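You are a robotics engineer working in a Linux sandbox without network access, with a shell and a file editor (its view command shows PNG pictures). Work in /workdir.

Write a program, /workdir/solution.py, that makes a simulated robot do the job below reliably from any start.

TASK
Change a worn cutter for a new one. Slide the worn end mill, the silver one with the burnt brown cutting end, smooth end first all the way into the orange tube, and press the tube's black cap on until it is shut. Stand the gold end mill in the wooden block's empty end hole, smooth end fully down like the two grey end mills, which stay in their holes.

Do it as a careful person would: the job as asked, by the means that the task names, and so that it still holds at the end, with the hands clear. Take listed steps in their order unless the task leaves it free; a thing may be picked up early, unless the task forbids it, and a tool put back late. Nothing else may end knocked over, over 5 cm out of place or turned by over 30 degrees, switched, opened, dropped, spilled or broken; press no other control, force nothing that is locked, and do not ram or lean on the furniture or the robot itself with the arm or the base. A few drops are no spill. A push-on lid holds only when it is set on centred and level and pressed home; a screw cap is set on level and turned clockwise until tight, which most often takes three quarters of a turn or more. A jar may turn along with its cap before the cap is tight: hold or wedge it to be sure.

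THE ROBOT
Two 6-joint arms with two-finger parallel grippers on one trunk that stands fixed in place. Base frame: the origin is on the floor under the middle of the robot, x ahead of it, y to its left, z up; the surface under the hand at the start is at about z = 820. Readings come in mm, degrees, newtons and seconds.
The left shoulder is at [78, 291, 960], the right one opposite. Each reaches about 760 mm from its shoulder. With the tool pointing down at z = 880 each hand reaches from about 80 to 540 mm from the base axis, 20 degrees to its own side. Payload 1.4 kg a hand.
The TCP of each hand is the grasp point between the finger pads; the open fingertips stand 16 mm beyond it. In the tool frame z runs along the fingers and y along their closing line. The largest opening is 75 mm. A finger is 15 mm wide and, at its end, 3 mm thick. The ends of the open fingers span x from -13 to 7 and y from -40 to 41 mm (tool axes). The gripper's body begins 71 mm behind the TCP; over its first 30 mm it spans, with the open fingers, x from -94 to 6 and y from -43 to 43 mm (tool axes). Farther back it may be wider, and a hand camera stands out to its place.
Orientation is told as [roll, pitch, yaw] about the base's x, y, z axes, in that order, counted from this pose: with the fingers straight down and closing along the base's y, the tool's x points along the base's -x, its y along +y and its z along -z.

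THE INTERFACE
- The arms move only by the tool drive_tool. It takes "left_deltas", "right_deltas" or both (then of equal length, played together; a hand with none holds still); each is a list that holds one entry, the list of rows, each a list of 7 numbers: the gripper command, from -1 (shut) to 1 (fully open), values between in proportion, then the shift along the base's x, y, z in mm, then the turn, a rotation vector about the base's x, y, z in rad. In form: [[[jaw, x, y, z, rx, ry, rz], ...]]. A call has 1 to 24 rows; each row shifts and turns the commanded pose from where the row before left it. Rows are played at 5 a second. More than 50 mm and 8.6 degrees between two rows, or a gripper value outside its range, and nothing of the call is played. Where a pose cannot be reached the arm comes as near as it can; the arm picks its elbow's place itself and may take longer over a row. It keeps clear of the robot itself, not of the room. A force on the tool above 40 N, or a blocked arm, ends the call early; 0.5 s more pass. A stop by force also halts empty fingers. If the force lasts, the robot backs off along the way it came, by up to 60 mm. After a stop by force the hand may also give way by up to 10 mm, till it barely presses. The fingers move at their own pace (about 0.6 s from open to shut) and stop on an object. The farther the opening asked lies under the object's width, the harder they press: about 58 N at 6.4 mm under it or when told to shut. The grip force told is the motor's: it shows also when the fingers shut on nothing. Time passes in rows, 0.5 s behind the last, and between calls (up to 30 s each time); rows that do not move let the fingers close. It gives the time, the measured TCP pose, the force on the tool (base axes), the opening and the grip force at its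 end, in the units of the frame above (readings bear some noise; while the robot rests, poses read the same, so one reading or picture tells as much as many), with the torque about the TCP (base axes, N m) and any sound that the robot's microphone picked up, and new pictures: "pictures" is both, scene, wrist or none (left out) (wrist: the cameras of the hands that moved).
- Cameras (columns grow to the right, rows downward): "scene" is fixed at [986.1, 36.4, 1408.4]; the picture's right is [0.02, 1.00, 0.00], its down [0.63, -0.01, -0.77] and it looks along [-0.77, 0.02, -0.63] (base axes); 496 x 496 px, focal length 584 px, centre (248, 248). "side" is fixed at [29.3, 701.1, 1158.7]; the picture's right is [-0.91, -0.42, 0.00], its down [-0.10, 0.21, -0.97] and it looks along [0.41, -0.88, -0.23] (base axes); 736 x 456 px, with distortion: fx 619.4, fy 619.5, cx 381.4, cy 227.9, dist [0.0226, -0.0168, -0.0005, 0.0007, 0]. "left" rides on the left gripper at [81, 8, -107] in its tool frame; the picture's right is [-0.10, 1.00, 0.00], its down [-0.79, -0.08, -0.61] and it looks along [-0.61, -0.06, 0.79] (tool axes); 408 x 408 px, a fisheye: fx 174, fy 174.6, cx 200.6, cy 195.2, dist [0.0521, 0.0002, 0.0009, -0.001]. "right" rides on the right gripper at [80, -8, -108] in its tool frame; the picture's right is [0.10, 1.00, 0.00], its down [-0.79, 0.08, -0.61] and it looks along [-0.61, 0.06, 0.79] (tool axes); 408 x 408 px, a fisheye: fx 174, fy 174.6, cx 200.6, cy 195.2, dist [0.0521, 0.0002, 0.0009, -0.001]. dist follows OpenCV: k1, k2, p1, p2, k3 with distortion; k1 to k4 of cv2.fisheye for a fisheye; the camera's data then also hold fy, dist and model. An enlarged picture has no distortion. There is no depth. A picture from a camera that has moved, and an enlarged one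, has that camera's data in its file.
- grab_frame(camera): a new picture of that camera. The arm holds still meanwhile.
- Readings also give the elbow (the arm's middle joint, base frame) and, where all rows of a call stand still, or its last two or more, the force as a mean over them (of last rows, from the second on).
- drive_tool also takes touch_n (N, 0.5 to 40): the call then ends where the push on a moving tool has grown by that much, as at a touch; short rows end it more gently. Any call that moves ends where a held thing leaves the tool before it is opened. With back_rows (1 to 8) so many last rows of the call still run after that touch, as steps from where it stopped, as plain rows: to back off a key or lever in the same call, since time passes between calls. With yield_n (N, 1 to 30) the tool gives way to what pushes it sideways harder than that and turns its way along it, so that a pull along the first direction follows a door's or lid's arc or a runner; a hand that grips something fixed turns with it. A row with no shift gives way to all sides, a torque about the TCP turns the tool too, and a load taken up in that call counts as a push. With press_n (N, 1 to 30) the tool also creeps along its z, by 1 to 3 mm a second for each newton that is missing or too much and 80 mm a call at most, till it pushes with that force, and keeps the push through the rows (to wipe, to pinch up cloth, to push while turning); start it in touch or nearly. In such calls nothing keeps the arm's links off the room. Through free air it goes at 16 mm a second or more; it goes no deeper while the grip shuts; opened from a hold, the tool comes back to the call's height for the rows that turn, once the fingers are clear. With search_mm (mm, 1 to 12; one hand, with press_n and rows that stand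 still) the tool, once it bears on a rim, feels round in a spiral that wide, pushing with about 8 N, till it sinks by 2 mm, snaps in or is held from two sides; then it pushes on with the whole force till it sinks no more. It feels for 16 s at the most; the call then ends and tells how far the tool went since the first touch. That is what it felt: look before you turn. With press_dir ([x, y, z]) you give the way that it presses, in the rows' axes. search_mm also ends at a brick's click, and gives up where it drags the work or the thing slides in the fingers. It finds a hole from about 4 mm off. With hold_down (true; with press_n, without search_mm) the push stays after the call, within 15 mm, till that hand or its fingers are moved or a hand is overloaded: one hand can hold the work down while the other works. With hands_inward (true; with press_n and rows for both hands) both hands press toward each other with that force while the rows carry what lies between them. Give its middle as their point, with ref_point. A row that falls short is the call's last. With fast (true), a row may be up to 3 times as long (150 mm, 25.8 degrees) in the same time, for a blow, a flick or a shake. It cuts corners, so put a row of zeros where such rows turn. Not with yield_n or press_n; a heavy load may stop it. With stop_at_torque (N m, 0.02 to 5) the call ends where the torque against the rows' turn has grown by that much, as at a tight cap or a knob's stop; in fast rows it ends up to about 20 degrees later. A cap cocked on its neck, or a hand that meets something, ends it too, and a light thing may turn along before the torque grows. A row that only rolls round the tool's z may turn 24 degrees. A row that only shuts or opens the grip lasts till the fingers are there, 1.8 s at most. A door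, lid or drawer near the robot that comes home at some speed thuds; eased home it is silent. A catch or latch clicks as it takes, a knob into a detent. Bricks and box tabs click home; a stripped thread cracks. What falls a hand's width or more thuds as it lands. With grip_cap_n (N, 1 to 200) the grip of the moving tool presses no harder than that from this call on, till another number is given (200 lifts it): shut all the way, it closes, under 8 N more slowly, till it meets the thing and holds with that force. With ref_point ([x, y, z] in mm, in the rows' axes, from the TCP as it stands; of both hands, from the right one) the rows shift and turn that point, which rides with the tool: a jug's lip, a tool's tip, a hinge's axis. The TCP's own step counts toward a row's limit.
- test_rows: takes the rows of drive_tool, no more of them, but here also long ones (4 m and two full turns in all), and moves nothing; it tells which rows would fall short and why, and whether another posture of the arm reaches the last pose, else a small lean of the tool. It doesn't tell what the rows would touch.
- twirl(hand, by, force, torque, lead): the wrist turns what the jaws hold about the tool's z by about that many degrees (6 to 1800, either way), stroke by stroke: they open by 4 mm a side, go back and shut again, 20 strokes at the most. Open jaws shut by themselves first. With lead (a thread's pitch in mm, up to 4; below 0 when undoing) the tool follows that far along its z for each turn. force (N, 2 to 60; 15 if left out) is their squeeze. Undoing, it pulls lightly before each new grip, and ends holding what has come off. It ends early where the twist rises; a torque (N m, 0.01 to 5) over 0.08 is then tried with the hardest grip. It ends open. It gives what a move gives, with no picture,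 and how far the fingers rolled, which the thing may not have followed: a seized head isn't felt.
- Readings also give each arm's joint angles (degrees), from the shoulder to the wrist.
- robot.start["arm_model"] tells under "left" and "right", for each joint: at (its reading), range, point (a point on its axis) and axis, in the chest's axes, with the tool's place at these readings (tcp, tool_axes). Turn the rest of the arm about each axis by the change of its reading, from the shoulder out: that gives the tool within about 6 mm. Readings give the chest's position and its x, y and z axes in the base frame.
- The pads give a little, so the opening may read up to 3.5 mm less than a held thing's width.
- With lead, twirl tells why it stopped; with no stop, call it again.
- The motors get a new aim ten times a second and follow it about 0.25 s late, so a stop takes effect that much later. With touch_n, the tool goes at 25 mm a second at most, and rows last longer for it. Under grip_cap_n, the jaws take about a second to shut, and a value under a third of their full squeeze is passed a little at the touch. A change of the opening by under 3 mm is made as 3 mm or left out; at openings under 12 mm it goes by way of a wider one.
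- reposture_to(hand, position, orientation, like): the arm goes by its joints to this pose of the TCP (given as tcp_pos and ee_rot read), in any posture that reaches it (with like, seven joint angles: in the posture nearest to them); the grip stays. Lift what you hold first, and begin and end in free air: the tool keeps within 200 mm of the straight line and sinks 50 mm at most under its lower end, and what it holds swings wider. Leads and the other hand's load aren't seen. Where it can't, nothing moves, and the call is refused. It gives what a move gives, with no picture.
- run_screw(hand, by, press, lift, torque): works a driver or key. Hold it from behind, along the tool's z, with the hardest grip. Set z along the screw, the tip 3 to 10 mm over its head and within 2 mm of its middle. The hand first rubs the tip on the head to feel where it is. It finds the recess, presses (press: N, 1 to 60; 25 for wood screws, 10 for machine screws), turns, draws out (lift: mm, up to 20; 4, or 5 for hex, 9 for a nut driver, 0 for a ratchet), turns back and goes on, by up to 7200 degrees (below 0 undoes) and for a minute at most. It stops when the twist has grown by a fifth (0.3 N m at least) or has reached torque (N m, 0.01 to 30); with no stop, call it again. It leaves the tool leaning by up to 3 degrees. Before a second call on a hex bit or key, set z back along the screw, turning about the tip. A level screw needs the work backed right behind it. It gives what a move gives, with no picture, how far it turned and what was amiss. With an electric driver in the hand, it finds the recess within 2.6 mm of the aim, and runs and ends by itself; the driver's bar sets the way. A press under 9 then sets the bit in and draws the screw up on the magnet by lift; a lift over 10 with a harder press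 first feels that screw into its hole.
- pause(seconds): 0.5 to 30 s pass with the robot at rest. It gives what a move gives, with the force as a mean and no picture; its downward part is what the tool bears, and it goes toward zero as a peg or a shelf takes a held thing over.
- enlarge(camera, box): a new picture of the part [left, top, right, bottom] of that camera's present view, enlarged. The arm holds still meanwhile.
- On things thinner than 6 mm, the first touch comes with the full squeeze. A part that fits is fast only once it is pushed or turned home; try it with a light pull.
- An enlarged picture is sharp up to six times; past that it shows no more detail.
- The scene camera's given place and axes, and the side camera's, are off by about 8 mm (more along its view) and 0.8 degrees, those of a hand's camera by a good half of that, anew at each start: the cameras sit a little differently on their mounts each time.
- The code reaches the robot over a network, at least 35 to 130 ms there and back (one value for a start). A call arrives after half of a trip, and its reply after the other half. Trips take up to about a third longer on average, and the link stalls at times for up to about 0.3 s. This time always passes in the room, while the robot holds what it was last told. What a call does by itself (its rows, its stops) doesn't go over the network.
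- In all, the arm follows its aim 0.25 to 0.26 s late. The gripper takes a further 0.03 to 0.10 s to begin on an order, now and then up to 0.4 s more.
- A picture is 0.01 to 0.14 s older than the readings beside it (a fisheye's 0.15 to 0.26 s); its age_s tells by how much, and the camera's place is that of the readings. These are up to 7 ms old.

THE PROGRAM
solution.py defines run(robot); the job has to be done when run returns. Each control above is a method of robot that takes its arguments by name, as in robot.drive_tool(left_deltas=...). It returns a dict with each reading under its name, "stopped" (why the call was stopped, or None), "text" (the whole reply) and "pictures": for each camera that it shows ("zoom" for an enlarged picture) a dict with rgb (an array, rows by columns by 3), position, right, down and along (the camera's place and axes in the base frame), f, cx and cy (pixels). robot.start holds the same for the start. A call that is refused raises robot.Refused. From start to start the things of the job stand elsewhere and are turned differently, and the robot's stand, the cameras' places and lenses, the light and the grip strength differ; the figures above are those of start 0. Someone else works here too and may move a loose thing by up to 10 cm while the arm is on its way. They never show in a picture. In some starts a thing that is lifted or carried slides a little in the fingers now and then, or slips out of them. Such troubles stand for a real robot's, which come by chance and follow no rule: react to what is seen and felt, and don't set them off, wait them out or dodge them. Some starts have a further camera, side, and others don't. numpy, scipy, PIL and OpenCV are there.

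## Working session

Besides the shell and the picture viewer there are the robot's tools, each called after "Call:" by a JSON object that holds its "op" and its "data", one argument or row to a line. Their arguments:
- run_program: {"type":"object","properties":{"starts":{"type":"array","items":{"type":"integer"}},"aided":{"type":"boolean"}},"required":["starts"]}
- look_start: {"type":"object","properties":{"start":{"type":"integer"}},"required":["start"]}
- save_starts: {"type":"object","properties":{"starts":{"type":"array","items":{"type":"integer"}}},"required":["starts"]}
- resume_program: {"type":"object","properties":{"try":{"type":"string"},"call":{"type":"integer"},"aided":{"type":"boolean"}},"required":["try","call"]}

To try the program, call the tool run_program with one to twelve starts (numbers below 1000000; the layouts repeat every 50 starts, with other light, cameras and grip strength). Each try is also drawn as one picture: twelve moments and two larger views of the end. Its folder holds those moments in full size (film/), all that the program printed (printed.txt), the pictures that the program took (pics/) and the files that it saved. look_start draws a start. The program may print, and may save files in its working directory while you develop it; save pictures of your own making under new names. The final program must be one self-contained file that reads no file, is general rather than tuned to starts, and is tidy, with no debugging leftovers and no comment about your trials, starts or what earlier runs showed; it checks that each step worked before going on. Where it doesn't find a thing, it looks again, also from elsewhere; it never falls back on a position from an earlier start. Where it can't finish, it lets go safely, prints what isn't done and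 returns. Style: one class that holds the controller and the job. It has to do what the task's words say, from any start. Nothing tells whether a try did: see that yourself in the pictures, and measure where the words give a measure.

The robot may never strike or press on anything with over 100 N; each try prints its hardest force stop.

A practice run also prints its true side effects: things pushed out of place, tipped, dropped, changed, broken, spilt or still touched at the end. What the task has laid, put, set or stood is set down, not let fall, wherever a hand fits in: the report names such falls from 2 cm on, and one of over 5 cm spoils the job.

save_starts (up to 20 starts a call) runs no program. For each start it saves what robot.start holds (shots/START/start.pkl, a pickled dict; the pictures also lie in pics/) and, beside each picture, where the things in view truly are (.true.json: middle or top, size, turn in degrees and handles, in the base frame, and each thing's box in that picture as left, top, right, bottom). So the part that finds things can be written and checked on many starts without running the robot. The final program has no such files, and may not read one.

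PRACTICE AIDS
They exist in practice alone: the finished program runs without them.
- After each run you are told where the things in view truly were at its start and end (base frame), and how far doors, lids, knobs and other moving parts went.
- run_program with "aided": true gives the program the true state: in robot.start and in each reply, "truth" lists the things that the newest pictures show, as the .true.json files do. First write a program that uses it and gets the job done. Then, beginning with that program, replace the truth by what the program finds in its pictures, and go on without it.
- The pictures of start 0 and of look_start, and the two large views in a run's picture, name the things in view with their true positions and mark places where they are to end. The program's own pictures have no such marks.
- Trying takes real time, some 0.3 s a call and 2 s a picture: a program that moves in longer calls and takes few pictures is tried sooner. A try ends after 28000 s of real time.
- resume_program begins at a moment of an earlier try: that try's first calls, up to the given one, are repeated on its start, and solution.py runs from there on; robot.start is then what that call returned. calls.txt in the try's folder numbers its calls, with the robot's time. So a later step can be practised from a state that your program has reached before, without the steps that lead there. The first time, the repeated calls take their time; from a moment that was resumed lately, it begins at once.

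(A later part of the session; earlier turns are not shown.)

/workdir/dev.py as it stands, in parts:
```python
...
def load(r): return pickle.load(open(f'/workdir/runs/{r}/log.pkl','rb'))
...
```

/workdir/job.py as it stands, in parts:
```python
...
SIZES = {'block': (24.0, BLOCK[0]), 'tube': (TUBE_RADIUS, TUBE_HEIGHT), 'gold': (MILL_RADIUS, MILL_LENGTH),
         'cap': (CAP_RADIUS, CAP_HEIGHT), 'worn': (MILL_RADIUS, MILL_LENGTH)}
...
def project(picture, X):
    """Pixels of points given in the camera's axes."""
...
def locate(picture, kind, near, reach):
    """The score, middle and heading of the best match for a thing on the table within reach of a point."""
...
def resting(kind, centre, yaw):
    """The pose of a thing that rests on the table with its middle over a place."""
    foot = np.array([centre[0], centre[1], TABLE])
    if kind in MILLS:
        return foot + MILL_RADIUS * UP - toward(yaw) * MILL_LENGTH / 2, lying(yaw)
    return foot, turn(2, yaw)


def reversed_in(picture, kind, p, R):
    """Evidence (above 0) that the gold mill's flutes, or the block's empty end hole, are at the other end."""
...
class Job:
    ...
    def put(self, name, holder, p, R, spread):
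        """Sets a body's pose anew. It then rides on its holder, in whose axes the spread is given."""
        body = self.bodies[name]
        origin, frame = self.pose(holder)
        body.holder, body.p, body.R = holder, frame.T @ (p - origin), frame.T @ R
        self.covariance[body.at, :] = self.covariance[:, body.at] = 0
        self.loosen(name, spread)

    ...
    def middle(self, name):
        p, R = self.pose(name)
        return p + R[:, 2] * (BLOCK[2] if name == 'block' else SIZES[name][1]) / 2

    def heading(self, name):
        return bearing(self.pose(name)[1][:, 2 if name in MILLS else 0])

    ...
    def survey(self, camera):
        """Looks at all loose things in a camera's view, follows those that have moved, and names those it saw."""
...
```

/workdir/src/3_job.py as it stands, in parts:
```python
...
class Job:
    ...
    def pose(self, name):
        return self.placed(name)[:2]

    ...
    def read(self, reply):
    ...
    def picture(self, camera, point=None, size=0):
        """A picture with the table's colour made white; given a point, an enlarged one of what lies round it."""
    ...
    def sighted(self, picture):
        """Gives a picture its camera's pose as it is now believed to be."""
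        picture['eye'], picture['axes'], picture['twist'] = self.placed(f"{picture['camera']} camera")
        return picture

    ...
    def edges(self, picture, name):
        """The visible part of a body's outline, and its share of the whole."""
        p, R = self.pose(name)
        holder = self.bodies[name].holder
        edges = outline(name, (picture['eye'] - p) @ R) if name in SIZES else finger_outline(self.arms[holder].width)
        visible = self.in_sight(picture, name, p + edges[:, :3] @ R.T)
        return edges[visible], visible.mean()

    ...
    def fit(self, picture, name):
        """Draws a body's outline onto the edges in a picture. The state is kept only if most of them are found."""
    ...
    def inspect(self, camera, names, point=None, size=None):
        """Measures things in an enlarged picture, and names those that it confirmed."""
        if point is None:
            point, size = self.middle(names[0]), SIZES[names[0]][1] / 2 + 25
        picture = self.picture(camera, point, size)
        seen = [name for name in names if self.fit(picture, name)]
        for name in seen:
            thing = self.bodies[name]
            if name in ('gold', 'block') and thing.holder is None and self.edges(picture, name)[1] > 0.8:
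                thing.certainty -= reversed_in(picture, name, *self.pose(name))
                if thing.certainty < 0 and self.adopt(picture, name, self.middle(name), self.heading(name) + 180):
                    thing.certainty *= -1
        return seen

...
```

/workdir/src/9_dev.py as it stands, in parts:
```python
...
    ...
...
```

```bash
        return [grip for grip in grips if grip.ease > max(other.ease for other in grips) - 6]

    def best_grip(self, name, p, R, grips, points):
        """The ease of the best of these grips on a thing at a pose, and that grip."""
        def ease(grip):
            tcp, axes = grip_pose(name, p, R, grip)
            picking = self.ease(grip.hand, tcp, axes, grip.opening, points)
            askew = abs(inverse(grip.hand, tcp, axes)[5]) / 100
            return min(picking, grip.ease) + 0.2 * (picking + grip.ease - 24) - askew
        return max(((ease(grip), grip) for grip in grips), key=lambda pair: pair[0])

    def turning(self, name, grips):
        """The best way to lay a mill so that one of these grips can take it: its ease, a grip, and the new pose."""
        points, centre = self.obstacles(name), self.middle(name)
        firsts = []
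        for hand, along, heading, tilt in itertools.product(SIDE, (12, 27, 42, 57, 72), (0, 180), (-20, 12, 22, 34)):
            grip = SimpleNamespace(hand=hand, along=along, heading=heading, tilt=tilt, opening=26)
            grip.ease = self.ease(hand, *grip_pose(name, *self.pose(name), grip), grip.opening, points) - abs(along - 42) / 15
            firsts.append(grip)
        firsts = sorted(firsts, key=lambda grip: -grip.ease)[:8]
        best = (-np.inf, None, None)
        for shift, yaw in itertools.product(itertools.product((0, 45, -45, 90, -90), repeat=2), range(0, 360, 15)):
            spot = centre + [*shift, 0]
            if not BENCH[0, 0] + 85 < spot[0] < self.middle('block')[0] - 100 or abs(spot[1]) > 200:
                continue
            p, R = resting(name, spot, yaw)
            bound = min(thing_gap(name, (points - p) @ R).min() / 2, 13) - np.hypot(*shift) / 60
            if bound <= best[0]:
                continue
            second = self.best_grip(name, p, R, grips, points)[0] - np.hypot(*shift) / 60
            for grip in firsts:
                if min(bound, second, grip.ease) > best[0]:
                    laying = self.ease(grip.hand, *grip_pose(name, p, R, grip), grip.opening, points)
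                    best = max(best, (min(bound, second, grip.ease, laying), grip, (p, R)), key=lambda plan: plan[0])
        return best

    # ----- Handling -----

    def pick(self, name, grip):
        """Takes a thing up from the table. Gives False if a last look shows that things have changed."""
        hand, arm = grip.hand, self.arms[grip.hand]
        self.park(OTHER[hand])
        arm.opening = grip.opening + 20
        planned, R = grip_pose(name, *self.pose(name), grip)
        planned_ease = self.ease(hand, planned, R, grip.opening, self.obstacles(name))
        self.travel(hand, self.raised(hand, planned, R), R)
        self.survey('scene')
        if name not in self.survey(hand):
            raise Setback(f'the {name} is not where it was')
        for height in (30, 0):
            p, R = grip_pose(name, *self.pose(name), grip)
            if np.linalg.norm(p - planned) > 25 or \
                    self.ease(hand, p, R, grip.opening, self.obstacles(name)) < min(planned_ease - 2, 4):
                self.rise(hand)
                return False
            if height:
                arm.opening = grip.opening
                self.glide(hand, p + height * UP, R)
                self.settle(hand, p + height * UP, R, 2.5)
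                if not self.inspect(hand, [name]):
                    raise Setback(f'the {name} is not where it was')
        self.reach_down(hand, p, R)
        self.inspect(hand, [name])
        self.open_to(hand, 0, rest=6, grip_cap_n=200 if name in MILLS else 22)
        if abs(arm.width - 2 * SIZES[name][0] + 1.5) > 3:
            self.open_to(hand, grip.opening)
            raise Setback(f'the fingers did not get the {name}')
        arm.load, arm.grip = name, grip
        self.put(name, hand, *self.pose(name), [1.5, 0.3, 1.5, 0.5, 2, 0.5])
        self.centre_in_fingers(name)
        self.glide(hand, self.pose(hand)[0] + 15 * UP, R, 5)
        return True

    def centre_in_fingers(self, name):
        held = self.bodies[name]
        held.p[1], axis = 0, held.R[:, 2]
        held.R = spin(np.cross(axis, unit(axis * [1, 0, 1]))) @ held.R

    def reach_down(self, hand, p, R):
        """Lowers the fingers' ends lightly onto the table."""
        self.glide(hand, p + 1 * UP, R, 5)
        for _ in range(3):
            if self.pose(hand)[0][2] < p[2] + 1.2:
                break
            self.glide(hand, p - 0.5 * UP, R, 5)

    def lay(self, hand, p, R):
        """Lays a hand's load on the table at a pose, and lifts the hand away."""
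        arm = self.arms[hand]
        tcp, axes = grip_pose(arm.load, p, R, arm.grip)
        self.travel(hand, self.raised(hand, tcp, axes), axes)
        self.survey('scene')
        self.survey(hand)
        points = self.obstacles(arm.load)
        if thing_gap(arm.load, (points - p) @ R).min() < 6 or self.ease(hand, tcp, axes, arm.grip.opening, points) < 1:
            raise Setback('there is no room to lay it down')
        self.glide(hand, tcp + 20 * UP, axes)
        self.settle(hand, tcp + 20 * UP, axes, 3)
        self.reach_down(hand, tcp, axes)
        self.let_be(hand, None)
        for opening in (arm.width + 5, arm.grip.opening):
            self.open_to(hand, opening)
        self.glide(hand, tcp + 25 * UP, axes, 6)
        self.rise(hand)

    def fetch(self, name, host):
        """Takes a thing up so that it can go into its host; a mill that lies wrong for that is turned round first."""
        for _ in range(6):
            grips = self.grips(name, host)
            ease, grip = self.best_grip(name, *self.pose(name), grips, self.obstacles(name))
            pose = None
            if name in MILLS and ease < 6:
                turning = self.turning(name, grips)
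                if turning[0] > ease + 2:
                    ease, grip, pose = turning
            if ease < 0:
                raise Setback(f'no hand can get at the {name}')
            if self.pick(name, grip):
                if pose is None:
                    return grip.hand
                self.lay(grip.hand, *pose)
                self.survey(grip.hand)
        raise Setback(f'the {name} could not be taken up')

    def watch(self, hand, point):
        """Points an idle hand's camera at a place where the other hand works."""
        heading = bearing(point - root(hand))
        R = leaning(heading, 55)
        tcp, axes = self.pose(OTHER[hand])
        for out in (440, 380, 320, 260):
            p = root(hand) + out * toward(heading) + 60 * UP
            gap = hand_gap((p + np.vstack([TIPS, CORNERS]) @ R.T - tcp) @ axes, 75).min()
            if gap > 70 and np.linalg.norm((p - point)[:2]) > 170 and joint_room(hand, p, R) > 3:
                self.arms[hand].opening = 75
                return self.travel(hand, p, R)

    def measure(self, hand, name, host, cameras):
        """Measures a held thing against its host, with each of these cameras."""
        self.loosen(name, [0.4, 0.05, 0.4, 0.1, 0.5, 0.1])
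        self.loosen(host, [0.3, 0.3, 0, 0, 0, 0.1 * (host == 'block')])
        low, high = self.mouth(host) * [1, 1, 0] + TABLE * UP, self.pose(hand)[0]
        seen = [self.inspect(camera, [host, name], (low + high) / 2, np.linalg.norm(high - low) / 2 + 15)
                for camera in cameras]
        for needed in (host, name):
            if not any(needed in names for names in seen):
                raise Setback(f'the {needed} is not where it was')

    def measure_grip(self, hand, name):
        """Measures how a thing sits in the fingers, where it may have slid."""
        for spread in ([0.5, 0.05, 0.5, 0.1, 1, 0.1], [5, 0, 5, 0, 8, 0]):
            self.loosen(name, spread)
            if self.inspect(hand, [name], self.middle(name), 55):
                return
        raise Setback(f'the {name} has shifted in the fingers')

    def hover_pose(self, hand, name, host, heading, height):
        """The pose from which the shoulder alone lowers a held thing by a height, upright, onto its host's mouth."""
        held, mouth = self.bodies[name], self.mouth(host)
        q = inverse(hand, *upright_pose(held.p, held.R, mouth, heading))
        q[1] += height / jacobian(hand, q, mouth)[2, 1]
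        return forward(hand, q)

    def landing(self, hand, name, host):
        """Where the shoulder alone would set a held thing's foot down, from the mouth, and how the joints move that."""
        foot = self.pose(name)[0]
        J = jacobian(hand, self.posture(hand), foot)
        along_fall = np.column_stack([np.eye(2), -J[:2, 1] / J[2, 1]])
        return along_fall @ (foot - self.mouth(host)), along_fall @ J

    def trim(self, hand, name, host, goal, tolerance):
        """Brings the landing place to a goal with the wrist alone, whose friction lets it make the finest steps."""
        arm, wrist = self.arms[hand], [3, 4, 5]
        for _ in range(14):
            place, J = self.landing(hand, name, host)
            if np.linalg.norm(goal - place) < tolerance:
                break
            change = np.zeros(6)
            change[wrist] = np.linalg.pinv(J[:, wrist]) @ (goal - place)
            aim = arm.aim + 0.7 * change
            sway = 1.5 * BAND * np.isin(np.arange(6), wrist)
            self.play(hand, [aim + k * sway for k in DITHER])

    def dip(self, hand, name, host, depth):
        """Lowers a held thing with the shoulder alone. Tells whether it went that deep rather than bearing on the rim."""
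        arm = self.arms[hand]
        start, foot = arm.q, self.pose(name)[0]
        rate, level = -jacobian(hand, self.posture(hand), foot)[2, 1], self.mouth(host)[2]
        aim = arm.aim.copy()
        aim[1] = max(aim[1], (start + self.droop(hand, start))[1] + BAND[1])
        for _ in range(24):
            sunk = level - self.pose(name)[0][2]
            due = level - foot[2] + rate * (aim - self.droop(hand, start) - BAND - start)[1]
            if sunk > depth or due > max(sunk, 0) + 6:
                break
            aim[1] += 2 / rate
            self.play(hand, [aim], rest=1)
        return level - self.pose(name)[0][2] > 3

    def engage(self, hand, name, host):
        """Starts a held thing into its host's mouth; where it meets the rim, it is lifted, measured and tried again."""
        held, tolerance = self.bodies[name], 1.0 if name == 'worn' else 0.3
        self.rise(hand)
        self.measure_grip(hand, name)
        for _ in range(3):
            mouth = self.mouth(host)
            ease, heading = self.placing(hand, name, held.p, held.R, host)
            if ease < 0:
                raise Setback(f'the {name} cannot be brought to the {host}')
            self.park(OTHER[hand])
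            p, R = upright_pose(held.p, held.R, mouth + 30 * UP, heading)
            self.travel(hand, self.raised(hand, p, R), R)
            self.watch(OTHER[hand], mouth)
            if host not in self.survey('scene') + self.survey(OTHER[hand]) + self.survey(hand):
                raise Setback(f'the {host} is not where it was')
            if np.linalg.norm(self.mouth(host) - mouth) < 15 and self.placing(hand, name, held.p, held.R, host)[0] > ease - 3:
                break
        self.measure_grip(hand, name)
        p, R = self.hover_pose(hand, name, host, heading, 22)
        self.glide(hand, p, R)
        self.settle(hand, p, R, 3)
        self.measure(hand, name, host, (hand, OTHER[hand]))
        goals = [np.zeros(2)] * 3 + [0.8 * toward(a)[:2] for a in range(0, 360, 60)] + [1.5 * toward(a)[:2] for a in range(30, 390, 60)]
        for goal in goals:
            self.settle(hand, *self.hover_pose(hand, name, host, heading, 9))
            for _ in range(4):
                self.measure(hand, name, host, (hand, OTHER[hand]))
                if np.linalg.norm(self.landing(hand, name, host)[0] - goal) < 1.4 * tolerance:
                    break
                self.trim(hand, name, host, goal, tolerance)
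            if self.dip(hand, name, host, 9 if name == 'cap' else 5):
                return
            self.glide(hand, *self.hover_pose(hand, name, host, heading, 14), 4)
        raise Setback(f'the {name} does not go into the {host}')

    def release(self, hand, host):
        arm = self.arms[hand]
        width = arm.width
        self.let_be(hand, host)
        for more in (5, 10, 18):
            self.open_to(hand, width + more, grip_cap_n=200)
        p, R = self.pose(hand)
        self.glide(hand, p + 25 * UP, R, 5)
        self.rise(hand)

    def insert(self, name, host, depth):
        """Fetches a mill, lowers it smooth end first into its host and lets it go."""
        hand = self.fetch(name, host)
        self.engage(hand, name, host)
        held = self.bodies[name]
        heading = bearing(self.pose(hand)[1][:, 1]) - 90
        for _ in range(3):
            tips = self.pose(hand)[0][2] + (TIPS @ self.pose(hand)[1][2]).min()
            room = tips - self.mouth(host)[2] - 2.5
            foot = max(self.mouth(host)[2] - depth, self.pose(name)[0][2] - room)
            if self.pose(name)[0][2] < foot + 1.5:
                break
            self.glide(hand, *upright_pose(held.p, held.R, np.append(self.mouth(host)[:2], foot), heading), 4)
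        if self.mouth(host)[2] - self.pose(name)[0][2] < 0.6 * depth:
            raise Setback(f'the {name} sticks in the {host}')
        self.release(hand, host)
        held.p, held.R = MOUTHS[host] - depth * UP, np.eye(3)
        return hand

    def press_cap(self):
        """Presses the cap home with shut fingers, the joints loaded so that the push is straight down."""
        top = self.pose('cap')[0] + CAP_HEIGHT * UP
        plans = []
        for hand, tilt in itertools.product(SIDE, range(8, 44, 2)):
            R = leaning(bearing(top - root(hand)), tilt)
            p = top - R @ TIPS[0]
            lever = abs(np.degrees(jacobian(hand, inverse(hand, p, R), top)[2, 3]))
            plans.append((min(joint_room(hand, p, R), joint_room(hand, p + 35 * UP, R) + 3, 6) * 20 - lever, hand, tilt))
        _, hand, tilt = max(plans)
        arm, R = self.arms[hand], leaning(bearing(top - root(hand)), tilt)
        self.park(OTHER[hand])
        arm.opening = 50
        self.travel(hand, top + 35 * UP - R @ TIPS[0], R)
        self.watch(OTHER[hand], top)
        if 'tube' not in self.survey(OTHER[hand]) + self.survey(hand) or \
                np.linalg.norm(self.pose('cap')[0] + CAP_HEIGHT * UP - top) > 15:
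            raise Setback('the tube is not where it was')
        arm.opening = 0
        for height in (18, 10):
            self.settle(hand, self.pose('cap')[0] + (CAP_HEIGHT + height) * UP - R @ TIPS[0], R)
            self.check_cap(hand)
        top = self.pose('cap')[0] + CAP_HEIGHT * UP
        self.glide(hand, top - R @ TIPS[0], R, 2)
        touch, snapped = arm.q, False
        for force in range(2, 34, 2):
            p, R = self.pose(hand)
            tip = p + R @ TIPS[0]
            q = self.joints(hand, np.append(top[:2], tip[2]) - R @ TIPS[0], R)
            reply = self.play(hand, [q + arm.sag + preload(hand, self.posture(hand), tip, -force * UP)], rest=1)
            p, R = self.pose(hand)
            if snapped or np.linalg.norm((p + R @ TIPS[0] - top)[:2]) > 6:
                break
            snapped = 'snap' in reply['text']
        self.play(hand, np.linspace(arm.aim, arm.q + arm.sag, 6))
        self.glide(hand, top + 25 * UP - R @ TIPS[0], R, 5)
        return snapped, hand

    def check_cap(self, hand):
        """Measures the tube and its cap; gives how far the cap's lip lies below the tube's rim."""
        self.loosen('tube', [1, 1, 0, 0, 0, 0])
        self.loosen('cap', [0.3, 0.3, 1, 0.5, 0.5, 0])
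        point = self.middle('tube') + 10 * UP
        seen = sum((self.inspect(camera, ['tube', 'cap'], point, 70) for camera in (hand, OTHER[hand])), [])
        if 'tube' not in seen or 'cap' not in seen:
            raise Setback('the tube with its cap is not where it was')
        return TUBE_HEIGHT - self.bodies['cap'].p[2]

    # ----- The job -----

    def prepare(self):
        """Clears the view, finds the things, and has each camera measure its fingers and its arm's errors."""
        for hand in SIDE:
            p, R = self.pose(hand)
            self.arms[hand].opening = 75
            self.glide(hand, root(hand) + 170 * toward(bearing(p - root(hand))) + 80 * UP, stride=30)
            self.park(hand)
        self.survey('scene')
        for hand, s in SIDE.items():
            p, R = root(hand) + 330 * toward(-35 * s) + 70 * UP, leaning(-35 * s, 12)
            self.travel(hand, p, R)
            self.settle(hand, p, R, 4)
            if not self.inspect(hand, [f'{hand} fingers'], self.pose(hand)[0], 55):
                raise Setback(f'the {hand} camera does not see its fingers')
            self.survey('scene')
            self.travel(hand, p, leaning(-35 * s, 40))
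            self.survey(hand)
            self.travel(hand, root(hand) + 430 * toward(-35 * s) + 40 * UP, leaning(-35 * s + 25, 25))
            self.survey(hand)
            self.park(hand)
        if not all(self.bodies[name].known for name in SIZES):
            self.search()

    def stow_worn_mill(self):
        if self.bodies['worn'].holder != 'tube':
            self.insert('worn', 'tube', TUBE_HEIGHT - TUBE_FLOOR)

    def shut_tube(self):
        if self.bodies['cap'].holder != 'tube':
            hand = self.fetch('cap', 'tube')
            self.engage(hand, 'cap', 'tube')
            self.release(hand, 'tube')
            self.bodies['cap'].p, self.bodies['cap'].R = (TUBE_HEIGHT - CAP_SEAT + 2) * UP, np.eye(3)
        snapped, hand = self.press_cap()
        depth = self.check_cap(hand)
        if not snapped and depth < CAP_SEAT - 0.7:
            raise Setback('the cap did not snap shut')

    def stand_gold_mill(self):
        hand = self.insert('gold', 'block', HOLE_DEPTH)

    def recover(self):
        """Lays down what a hand holds, parks both hands and looks for everything again."""
        for hand in SIDE:
            self.rise(hand)
        for hand, arm in self.arms.items():
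            if not arm.load:
                self.park(hand)
        for hand, arm in self.arms.items():
            if arm.load:
                self.lay(hand, *self.bare_spot(hand))
                self.park(hand)
        self.search()

    def bare_spot(self, hand):
        """The easiest pose in which a hand can lay its load on the table."""
        arm, spots = self.arms[hand], []
        points = self.obstacles(arm.load)
        for x, y, yaw in itertools.product(range(360, 540, 40), range(-160, 161, 40), range(0, 360, 30)):
            p, R = resting(arm.load, (x, y), yaw)
            ease = self.ease(hand, *grip_pose(arm.load, p, R, arm.grip), arm.grip.opening, points)
            spots.append((min(ease, thing_gap(arm.load, (points - p) @ R).min() / 3), (p, R)))
        return max(spots, key=lambda spot: spot[0])[1]

    def run(self):
        steps = [(self.prepare, 'the things were not found'),
                 (self.stow_worn_mill, 'the worn end mill is not in the tube'),
                 (self.shut_tube, 'the tube is not shut'),
                 (self.stand_gold_mill, 'the gold end mill does not stand in the block')]
        for step, undone in steps:
            for attempt in range(4):
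                try:
                    if attempt:
                        self.recover()
                    step()
                    break
                except Setback as setback:
                    print(f'Setback: {setback}.')
            else:
                print(f'Not done: {undone}.')
                break
        for hand in SIDE:
            self.park(hand)


def run(robot):
    Job(robot).run()
EOF
cat > src/9_dev.py <<'EOF'


# ---------------- development only ----------------
import pickle, time, traceback
np.set_printoptions(precision=1, suppress=True, linewidth=220)
TRUE = {'tube': 'end mill tube', 'cap': 'tube cap', 'block': 'end mill block', 'worn': 'worn 12 mm end mill', 'gold': '12 mm end mill'}
class Tap:
    def __init__(s, robot): s.r = robot; s.start = robot.start; s.Refused = robot.Refused; s.n = 0; s.log = []; s.truth = robot.start.get('truth'); s.t = 0
    def __getattr__(s, k):
        def call(**kw):
            r = getattr(s.r, k)(**kw); s.n += 1; s.truth = r.get('truth', s.truth) if r.get('pictures') else s.truth; s.t = r.get('time_s', s.t)
            s.log.append((k, kw, r))
            ex = [l for l in r['text'].split('\n') if 'heard' in l or 'stop' in l.lower() or 'short' in l]
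            if ex: s.say(ex)
            return r
        return call
    def say(s, *a):
        with open('trace.txt', 'a') as f: print(f'[{s.n} {s.t:.0f}s]', *a, file=f)
class Dev(Job):
    moves = []; fits = []
    def say(s, *a): s.robot.say(*a)
    def true(s, name):
        c = [np.array(t['centre']) for t in s.robot.truth or [] if t['name'] == TRUE.get(name)]
        return min(c, key=lambda x: np.linalg.norm(x - s.middle(name))) if c else None
    def picture(s, *a):
        p = super().picture(*a); p['n'] = s.robot.n; return p
    def fit(s, picture, name):
        before = s.snapshot(); ok = super().fit(picture, name); s.fits.append((picture['n'], name, ok, before, s.snapshot(), s.lenses[picture['camera']]['white']))
        if not ok: s.say('  fit FAILED', picture['camera'], name, len(s.edges(picture, name)[0]))
        return ok
    def adopt(s, picture, name, centre, yaw):
        old = s.middle(name); ok = super().adopt(picture, name, centre, yaw); s.say('  adopt', picture['camera'], name, ok, old, '->', centre, round(yaw)); return ok
    def report(s, names):
        return ' '.join(f"{n}{s.middle(n) - s.true(n) if s.true(n) is not None else s.middle(n)}" for n in names if n in SIZES)
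    def survey(s, camera):
        seen = super().survey(camera); s.say(' survey', camera, s.report(seen)); return seen
    def inspect(s, camera, names, *a):
        seen = super().inspect(camera, names, *a); s.say(' inspect', camera, s.report(seen), *[f'cert {s.bodies[n].certainty:.2f}' for n in seen if n in ('gold', 'block')]); return seen
    def play(s, hand, aims, *a, **k):
        arm = s.arms[hand]; q0 = arm.q
        try: return super().play(hand, aims, *a, **k)
        finally: s.moves.append((s.robot.n, hand, q0, np.array(aims), arm.q, arm.sag, s.droop(hand, arm.q), arm.load))
    def glide(s, hand, p, *a, **k):
        r = super().glide(hand, p, *a, **k); s.say('  glide', hand, p, 'err', s.pose(hand)[0] - p); return r
    def settle(s, hand, p, *a):
        n = s.robot.n; super().settle(hand, p, *a); s.say('  settle', s.robot.n - n, 'err', s.pose(hand)[0] - p, 'sag', s.arms[hand].sag.round(2).tolist())
    def pick(s, name, grip):
        s.say('PICK', name, vars(grip)); r = super().pick(name, grip); s.say(' picked', r, s.arms[grip.hand].width); return r
    def lay(s, hand, p, R): s.say('LAY', p, round(bearing(R[:, 2]))); return super().lay(hand, p, R)
    def measure(s, hand, name, host, cams):
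        super().measure(hand, name, host, cams); h = s.bodies[name]
        s.say(' MEASURE landing', s.landing(hand, name, host)[0].round(2).tolist(), 'h', round(s.pose(name)[0][2] - s.mouth(host)[2], 1), 'slant', round(slant(s.pose(name)[1]), 1), 'held', h.p, h.R[:, 2].round(3).tolist())
    def trim(s, hand, name, host, goal, tol):
        n = s.robot.n; super().trim(hand, name, host, goal, tol); s.say(' trim', s.robot.n - n, s.landing(hand, name, host)[0].round(2).tolist())
    def dip(s, hand, name, host, depth):
        r = super().dip(hand, name, host, depth); s.say('DIP', name, r, s.pose(name)[0] - s.mouth(host)); return r
    def check_cap(s, hand):
        r = super().check_cap(hand); s.say('CAP depth', round(r, 2), s.bodies['cap'].p); return r
    def recover(s):
        s.say('RECOVER', traceback.format_exc()[-300:]); super().recover()
def run(robot):
    tap = Tap(robot); job = None
    try: job = Dev(tap); job.run()
    finally:
        pickle.dump(dict(start=tap.start, log=tap.log, moves=Dev.moves, fits=Dev.fits), open('log.pkl', 'wb'))
        if job: tap.say('END errors', *[a.error for a in job.arms.values()])
EOF
rm -f src/geo.py src/vis.py src/find.py
cat > build.sh <<'EOF'
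#!/bin/bash
# ./build.sh [dev]
cd /workdir; cat src/1_geo.py src/2_vis.py src/3_job.py > job.py
if [ "$1" = dev ]; then cat job.py src/9_dev.py > solution.py; else cp job.py solution.py; fi
python -c "import solution" && wc -l solution.py
EOF
chmod +x build.sh; ./build.sh dev; sed -i "s#/workdir/src/#/workdir/old/#g" dev.py
```

```text
1325 solution.py
```

```bash
cd /workdir && cat > off.py <<'EOF'
import pickle,json,time,glob,sys,re
from job import *
np.set_printoptions(precision=1,suppress=True,linewidth=220)
TRUE={'tube':'end mill tube','cap':'tube cap','block':'end mill block','worn':'worn 12 mm end mill','gold':'12 mm end mill'}
def tile(ims,cols,size,out='a.png'):
    ims=[cv2.resize(i,(size,size),interpolation=cv2.INTER_AREA if i.shape[0]>size else cv2.INTER_CUBIC) for i in ims]
    while len(ims)%cols: ims.append(np.zeros_like(ims[0]))
    cv2.imwrite(out,np.vstack([np.hstack(ims[i:i+cols]) for i in range(0,len(ims),cols)])[...,::-1])
class Fake:
    def __init__(s,i):
        s.start=pickle.load(open(f'shots/{i}/start.pkl','rb')); s.true={}
        for f in glob.glob(f'shots/{i}/pics/*.true.json'):
            J=json.load(open(f)); J=J if isinstance(J,list) else J['things']
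            for t in J:
                for k,n in TRUE.items():
                    if t['name']==n and (k!='gold' or t['tilt']>80): s.true[k]=np.array(t['centre'])
    def grab_frame(s,camera): return dict(pictures={camera:s.start['pictures'][camera]})
    def enlarge(s,camera,box):
        p=dict(s.start['pictures'][camera]); k=496/(box[2]-box[0]); p['rgb']=cv2.resize(p['rgb'][box[1]:box[3],box[0]:box[2]],(496,496),interpolation=cv2.INTER_CUBIC)
        p['f']*=k; p['cx']=(p['cx']-box[0]+.5)*k-.5; p['cy']=(p['cy']-box[1]+.5)*k-.5; return dict(pictures={'zoom':p})
STARTS=list(range(30))+list(range(50,70))
def true_job(i):
    r=Fake(i); j=Job(r)
    for k,c in r.true.items(): j.put(k,None,*resting(k,c,{'block':90,'gold':180,'worn':180}.get(k,0)),np.zeros(6)); j.bodies[k].known=True
    return j
EOF
cat > t_scene.py <<'EOF'
from off import *
for i in STARTS:
    r=Fake(i); j=Job(r); t0=time.time(); seen=j.survey('scene')
    E={k:j.middle(k)-r.true[k] for k in seen}; m=np.median(list(E.values()),0)
    bad=[k for k in seen if np.linalg.norm(E[k]-m)>10 or (k in('block','gold','worn') and np.cos(np.radians(j.heading(k)-(90 if k=='block' else 180)))<.99)]
    print(i,'miss',[k for k in SIZES if k not in seen],'bad',[(k,E[k],round(j.heading(k))) for k in bad],m[:2],round(j.bodies['gold'].certainty,2),round(j.bodies['block'].certainty,2),round(time.time()-t0,1))
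EOF
python t_scene.py
```

```text
0 miss [] bad [('gold', array([-10.5,   8.6,  -0. ]), 0)] [-12.1   8.6] 0.0 0.09 1.0
1 miss [] bad [('gold', array([-12.6, -17.1,   0. ]), 0)] [-12.8 -18. ] 0.0 0.37 1.2Traceback (most recent call last):
  File "/workdir/t_scene.py", line 4, in <module>
    E={k:j.middle(k)-r.true[k] for k in seen}; m=np.median(list(E.values()),0)
                     ~~~~~~^^^
KeyError: 'block'
```

```bash
cd /workdir && python -c "
from off import *
r=Fake(2); print(r.true); print([t['name'] for t in json.load(open('shots/2/pics/000_scene.true.json'))])
r=Fake(0); j=Job(r); j.survey('scene')
p=j.picture('scene',j.middle('gold'),66); print(j.edges(p,'gold')[1], j.fit(p,'gold'), reversed_in(p,'gold',*j.pose('gold')))
"
```

```text
{'worn': array([444., 100., 826.]), 'tube': array([499., -51., 866.]), 'gold': array([559., 150., 826.]), 'cap': array([460.,  10., 829.])}Traceback (most recent call last):
  File "<string>", line 3, in <module>
    r=Fake(2); print(r.true); print([t['name'] for t in json.load(open('shots/2/pics/000_scene.true.json'))])
                                     ~^^^^^^^^
TypeError: string indices must be integers, not 'str'
```

```bash
cd /workdir && python -c "
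from off import *
J=json.load(open('shots/2/pics/000_scene.true.json')); print([(t['name'],t.get('centre',t.get('top'))) for t in J['things']][:12])
r=Fake(0); j=Job(r); j.survey('scene')
p=j.picture('scene',j.middle('gold'),66); print(j.edges(p,'gold')[1], j.fit(p,'gold'), reversed_in(p,'gold',*j.pose('gold')),j.bodies['gold'].certainty)
"
```

```text
[('worn 12 mm end mill', [444.0, 100.0, 826.0]), ('tube', [499.0, -51.0, 824.0]), ('end mill tube', [499.0, -51.0, 866.0]), ('12 mm end mill', [559.0, 150.0, 826.0]), ('fourth block hole', [720.0, 63.0, 828.0]), ('tube cap', [460.0, 10.0, 829.0]), ('tool holder', [462.0, 503.0, 1087.0]), ('tool holder', [549.0, 511.0, 1082.0]), ('12 mm end mill', [720.0, 177.0, 869.0]), ('12 mm end mill', [720.0, 101.0, 869.0])]
1.0 False 0.53384507 0.0
```

```bash
cd /workdir && python - <<'EOF'
s=open('off.py').read()
s=s.replace("                for k,n in TRUE","                if t['name']=='fourth block hole': s.true['block']=np.array(t['top'])+[0,57,10]\n                for k,n in TRUE")
open('off.py','w').write(s)
s=open('src/3_job.py').read()
s=s.replace("""        for name in seen:
            thing = self.bodies[name]
            if name in ('gold', 'block')""","""        for name in names:
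            thing = self.bodies[name]
            if name in ('gold', 'block')""")
open('src/3_job.py','w').write(s)
EOF
./build.sh dev; python t_scene.py
```

```text
1325 solution.py
0 miss [] bad [] [-12.4   8.8] 0.54 0.09 1.0
1 miss [] bad [] [-13.2 -18.1] 0.05 0.37 1.0
2 miss [] bad [('worn', array([-13.1,  -4.2,   0. ]), -170)] [-14.3  -7.4] 0.31 0.17 1.1
3 miss [] bad [] [1.  2.1] 0.12 0.22 1.0
4 miss [] bad [('block', array([ 7.3, -0.3,  0. ]), -89)] [ 4.7 -2.4] 0.66 0.07 1.2
5 miss [] bad [('gold', array([11.6, -6.7,  0. ]), 1)] [12.3 -7.9] 0.12 0.11 2.0
6 miss ['tube', 'gold'] bad [] [0.6 5.9] 0.0 0.01 1.9
7 miss [] bad [] [4.3 6.3] 0.54 0.17 1.1
8 miss ['block'] bad [] [ 3.4 -9.5] 0.17 0.0 0.9
9 miss ['block'] bad [] [ -3.8 -13.5] 0.37 0.0 0.9
10 miss [] bad [] [8.1 3.8] 0.65 0.13 1.2
11 miss [] bad [] [ -9.  -10.7] 0.22 0.46 1.1
12 miss ['block'] bad [] [-12.    3.8] 0.49 0.0 1.0
13 miss ['block'] bad [] [ 3.9 -2.4] 0.22 0.0 1.1
14 miss ['block'] bad [] [-6.7 -5.9] 0.64 0.0 0.8
15 miss ['block', 'gold'] bad [] [-3.6 -7.5] 0.0 0.0 1.0
16 miss [] bad [] [  2.3 -10.2] 0.16 0.45 1.1
17 miss [] bad [] [ 4.6 -6.1] 0.5 0.11 1.3
18 miss [] bad [('gold', array([2.2, 3.1, 0. ]), 0)] [2.2 3.1] -0.73 0.06 2.3
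19 miss [] bad [] [-13.1  -3.1] 0.39 0.07 1.2
20 miss [] bad [] [-9.   7.1] 0.7 0.1 1.1
21 miss ['cap'] bad [('worn', array([ 8.8, 21. , -0. ]), 169)] [11.8 27.1] 0.6 0.01 1.5
22 miss ['block'] bad [] [-3.9 -3.5] 0.64 0.0 0.8
23 miss [] bad [] [-12.1   4.1] 0.38 0.17 1.4
24 miss ['block'] bad [] [-1.1 -3.3] 0.56 0.0 0.8
25 miss [] bad [] [-24.3   7.7] 0.64 0.18 1.2
26 miss [] bad [] [18.2 -1.2] 0.56 0.22 1.1
27 miss [] bad [] [10.6 -8.5] 0.59 0.11 1.1
28 miss [] bad [] [-8.4  3.1] 0.46 0.18 1.1
29 miss [] bad [] [22.  -3.8] 0.35 0.24 1.1
50 miss [] bad [] [-11.9   2.7] 0.54 0.13 1.0
51 miss [] bad [] [0.7 2.2] 0.4 0.17 1.2
52 miss [] bad [] [-10.8  -9.2] 0.13 0.08 1.1
53 miss [] bad [] [ 6.9 -7.7] 0.32 0.11 1.0
54 miss [] bad [] [5.3 2. ] 0.52 0.19 1.1
55 miss [] bad [('worn', array([1.5, 7.3, 0. ]), -170)] [1.8 1.9] 0.79 0.09 1.5
56 miss ['cap'] bad [] [ 0.2 -7.4] 0.43 0.16 1.4
57 miss [] bad [] [ 6.  -1.8] 0.33 0.11 1.4
58 miss ['block'] bad [] [ -1.1 -10.3] 0.39 0.0 1.0
59 miss [] bad [] [-5.2 -0.2] 0.64 0.05 1.1
60 miss [] bad [] [-7.8  3.2] 0.55 0.31 1.4
61 miss [] bad [] [2.  7.9] 0.37 0.12 1.7
62 miss [] bad [] [-7.3 -8.7] 0.37 0.09 1.3
63 miss [] bad [] [-15.3  -0.2] 0.31 0.06 1.1
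64 miss [] bad [('block', array([-3.9,  1.1, -0. ]), -91)] [-7.5  1.5] 0.37 0.02 1.1
65 miss [] bad [] [-5.9 -4.6] 0.21 0.26 1.1
66 miss [] bad [] [ 3.6 -6.2] 0.5 0.11 1.1
67 miss [] bad [] [2.3 1.1] 0.63 0.25 1.1
68 miss [] bad [] [-11.8  -4.6] 0.64 0.19 1.1
69 miss [] bad [] [-13.  -25.2] 0.45 0.36 1.1
```

```bash
cd /workdir && cat >> off.py <<'EOF'
def drawn(j,pic,names,k=2):
    im=cv2.resize(pic['rgb'],None,fx=k,fy=k,interpolation=cv2.INTER_CUBIC); j.sighted(pic)
    for n in names:
        e,_=j.edges(pic,n); p,R=j.pose(n)
        for a in project(pic,(p+e[:,:3]@R.T-pic['eye'])@pic['axes']): cv2.circle(im,tuple(((a+.5)*k*4-2).astype(int)),5,(0,255,0),-1,cv2.LINE_AA,2)
    return im
EOF
python -c "
from off import *
ims=[]
for i in (6,15,21,56,2,55):
    r=Fake(i); j=Job(r); seen=j.survey('scene'); p=j.picture('scene')
    print(i,[(k,round(locate(p,k,j.middle(k),500)[0],2),(locate(p,k,j.middle(k),500)[1]-r.true[k])[:2]) for k in SIZES])
    ims.append(drawn(j,j.picture('scene',r.true['gold']*.6+r.true['cap']*.4+[40,0,0],220),seen,1))
tile(ims,3,496)
"
```

```text
6 [('block', np.float64(0.97), array([3.3, 2.3])), ('tube', np.float64(0.72), array([-2.9, 10.3])), ('gold', np.float64(0.65), array([141.7, -86.7])), ('cap', np.float64(0.97), array([-1.5,  7.2])), ('worn', np.float64(0.71), array([3.4, 8.4]))]
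15 [('block', np.float64(0.83), array([ -6. , -11.8])), ('tube', np.float64(0.6), array([-1.8, -7.3])), ('gold', np.float64(0.61), array([137.5, -30.9])), ('cap', np.float64(1.0), array([-2.7, -8. ])), ('worn', np.float64(0.83), array([-4.9, -6.7]))]
21 [('block', np.float64(1.0), array([14.7, 27.2])), ('tube', np.float64(0.65), array([ 7.3, 24.8])), ('gold', np.float64(0.82), array([13.2, 26.2])), ('cap', np.float64(0.61), array([-16.2, 181. ])), ('worn', np.float64(0.78), array([12.3, 22.8]))]
56 [('block', np.float64(1.0), array([ 2.2, -3.4])), ('tube', np.float64(0.66), array([ 0.8, -6.9])), ('gold', np.float64(0.93), array([-0.3, -7.8])), ('cap', np.float64(0.58), array([-141.7,  203.6])), ('worn', np.float64(0.78), array([ 4.8, -6.6]))]
2 [('block', np.float64(0.94), array([-13.8, -10.3])), ('tube', np.float64(0.68), array([-15.6, -11. ])), ('gold', np.float64(0.84), array([-11.7,  -8.1])), ('cap', np.float64(1.0), array([-16.8,  -9.9])), ('worn', np.float64(0.7), array([-14.1,  -4.6]))]
55 [('block', np.float64(1.0), array([ 3.6, -0.2])), ('tube', np.float64(0.62), array([ 1. , -1.4])), ('gold', np.float64(0.92), array([0.8, 2.9])), ('cap', np.float64(1.0), array([1.9, 1.2])), ('worn', np.float64(0.82), array([0.6, 7.5]))]
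```

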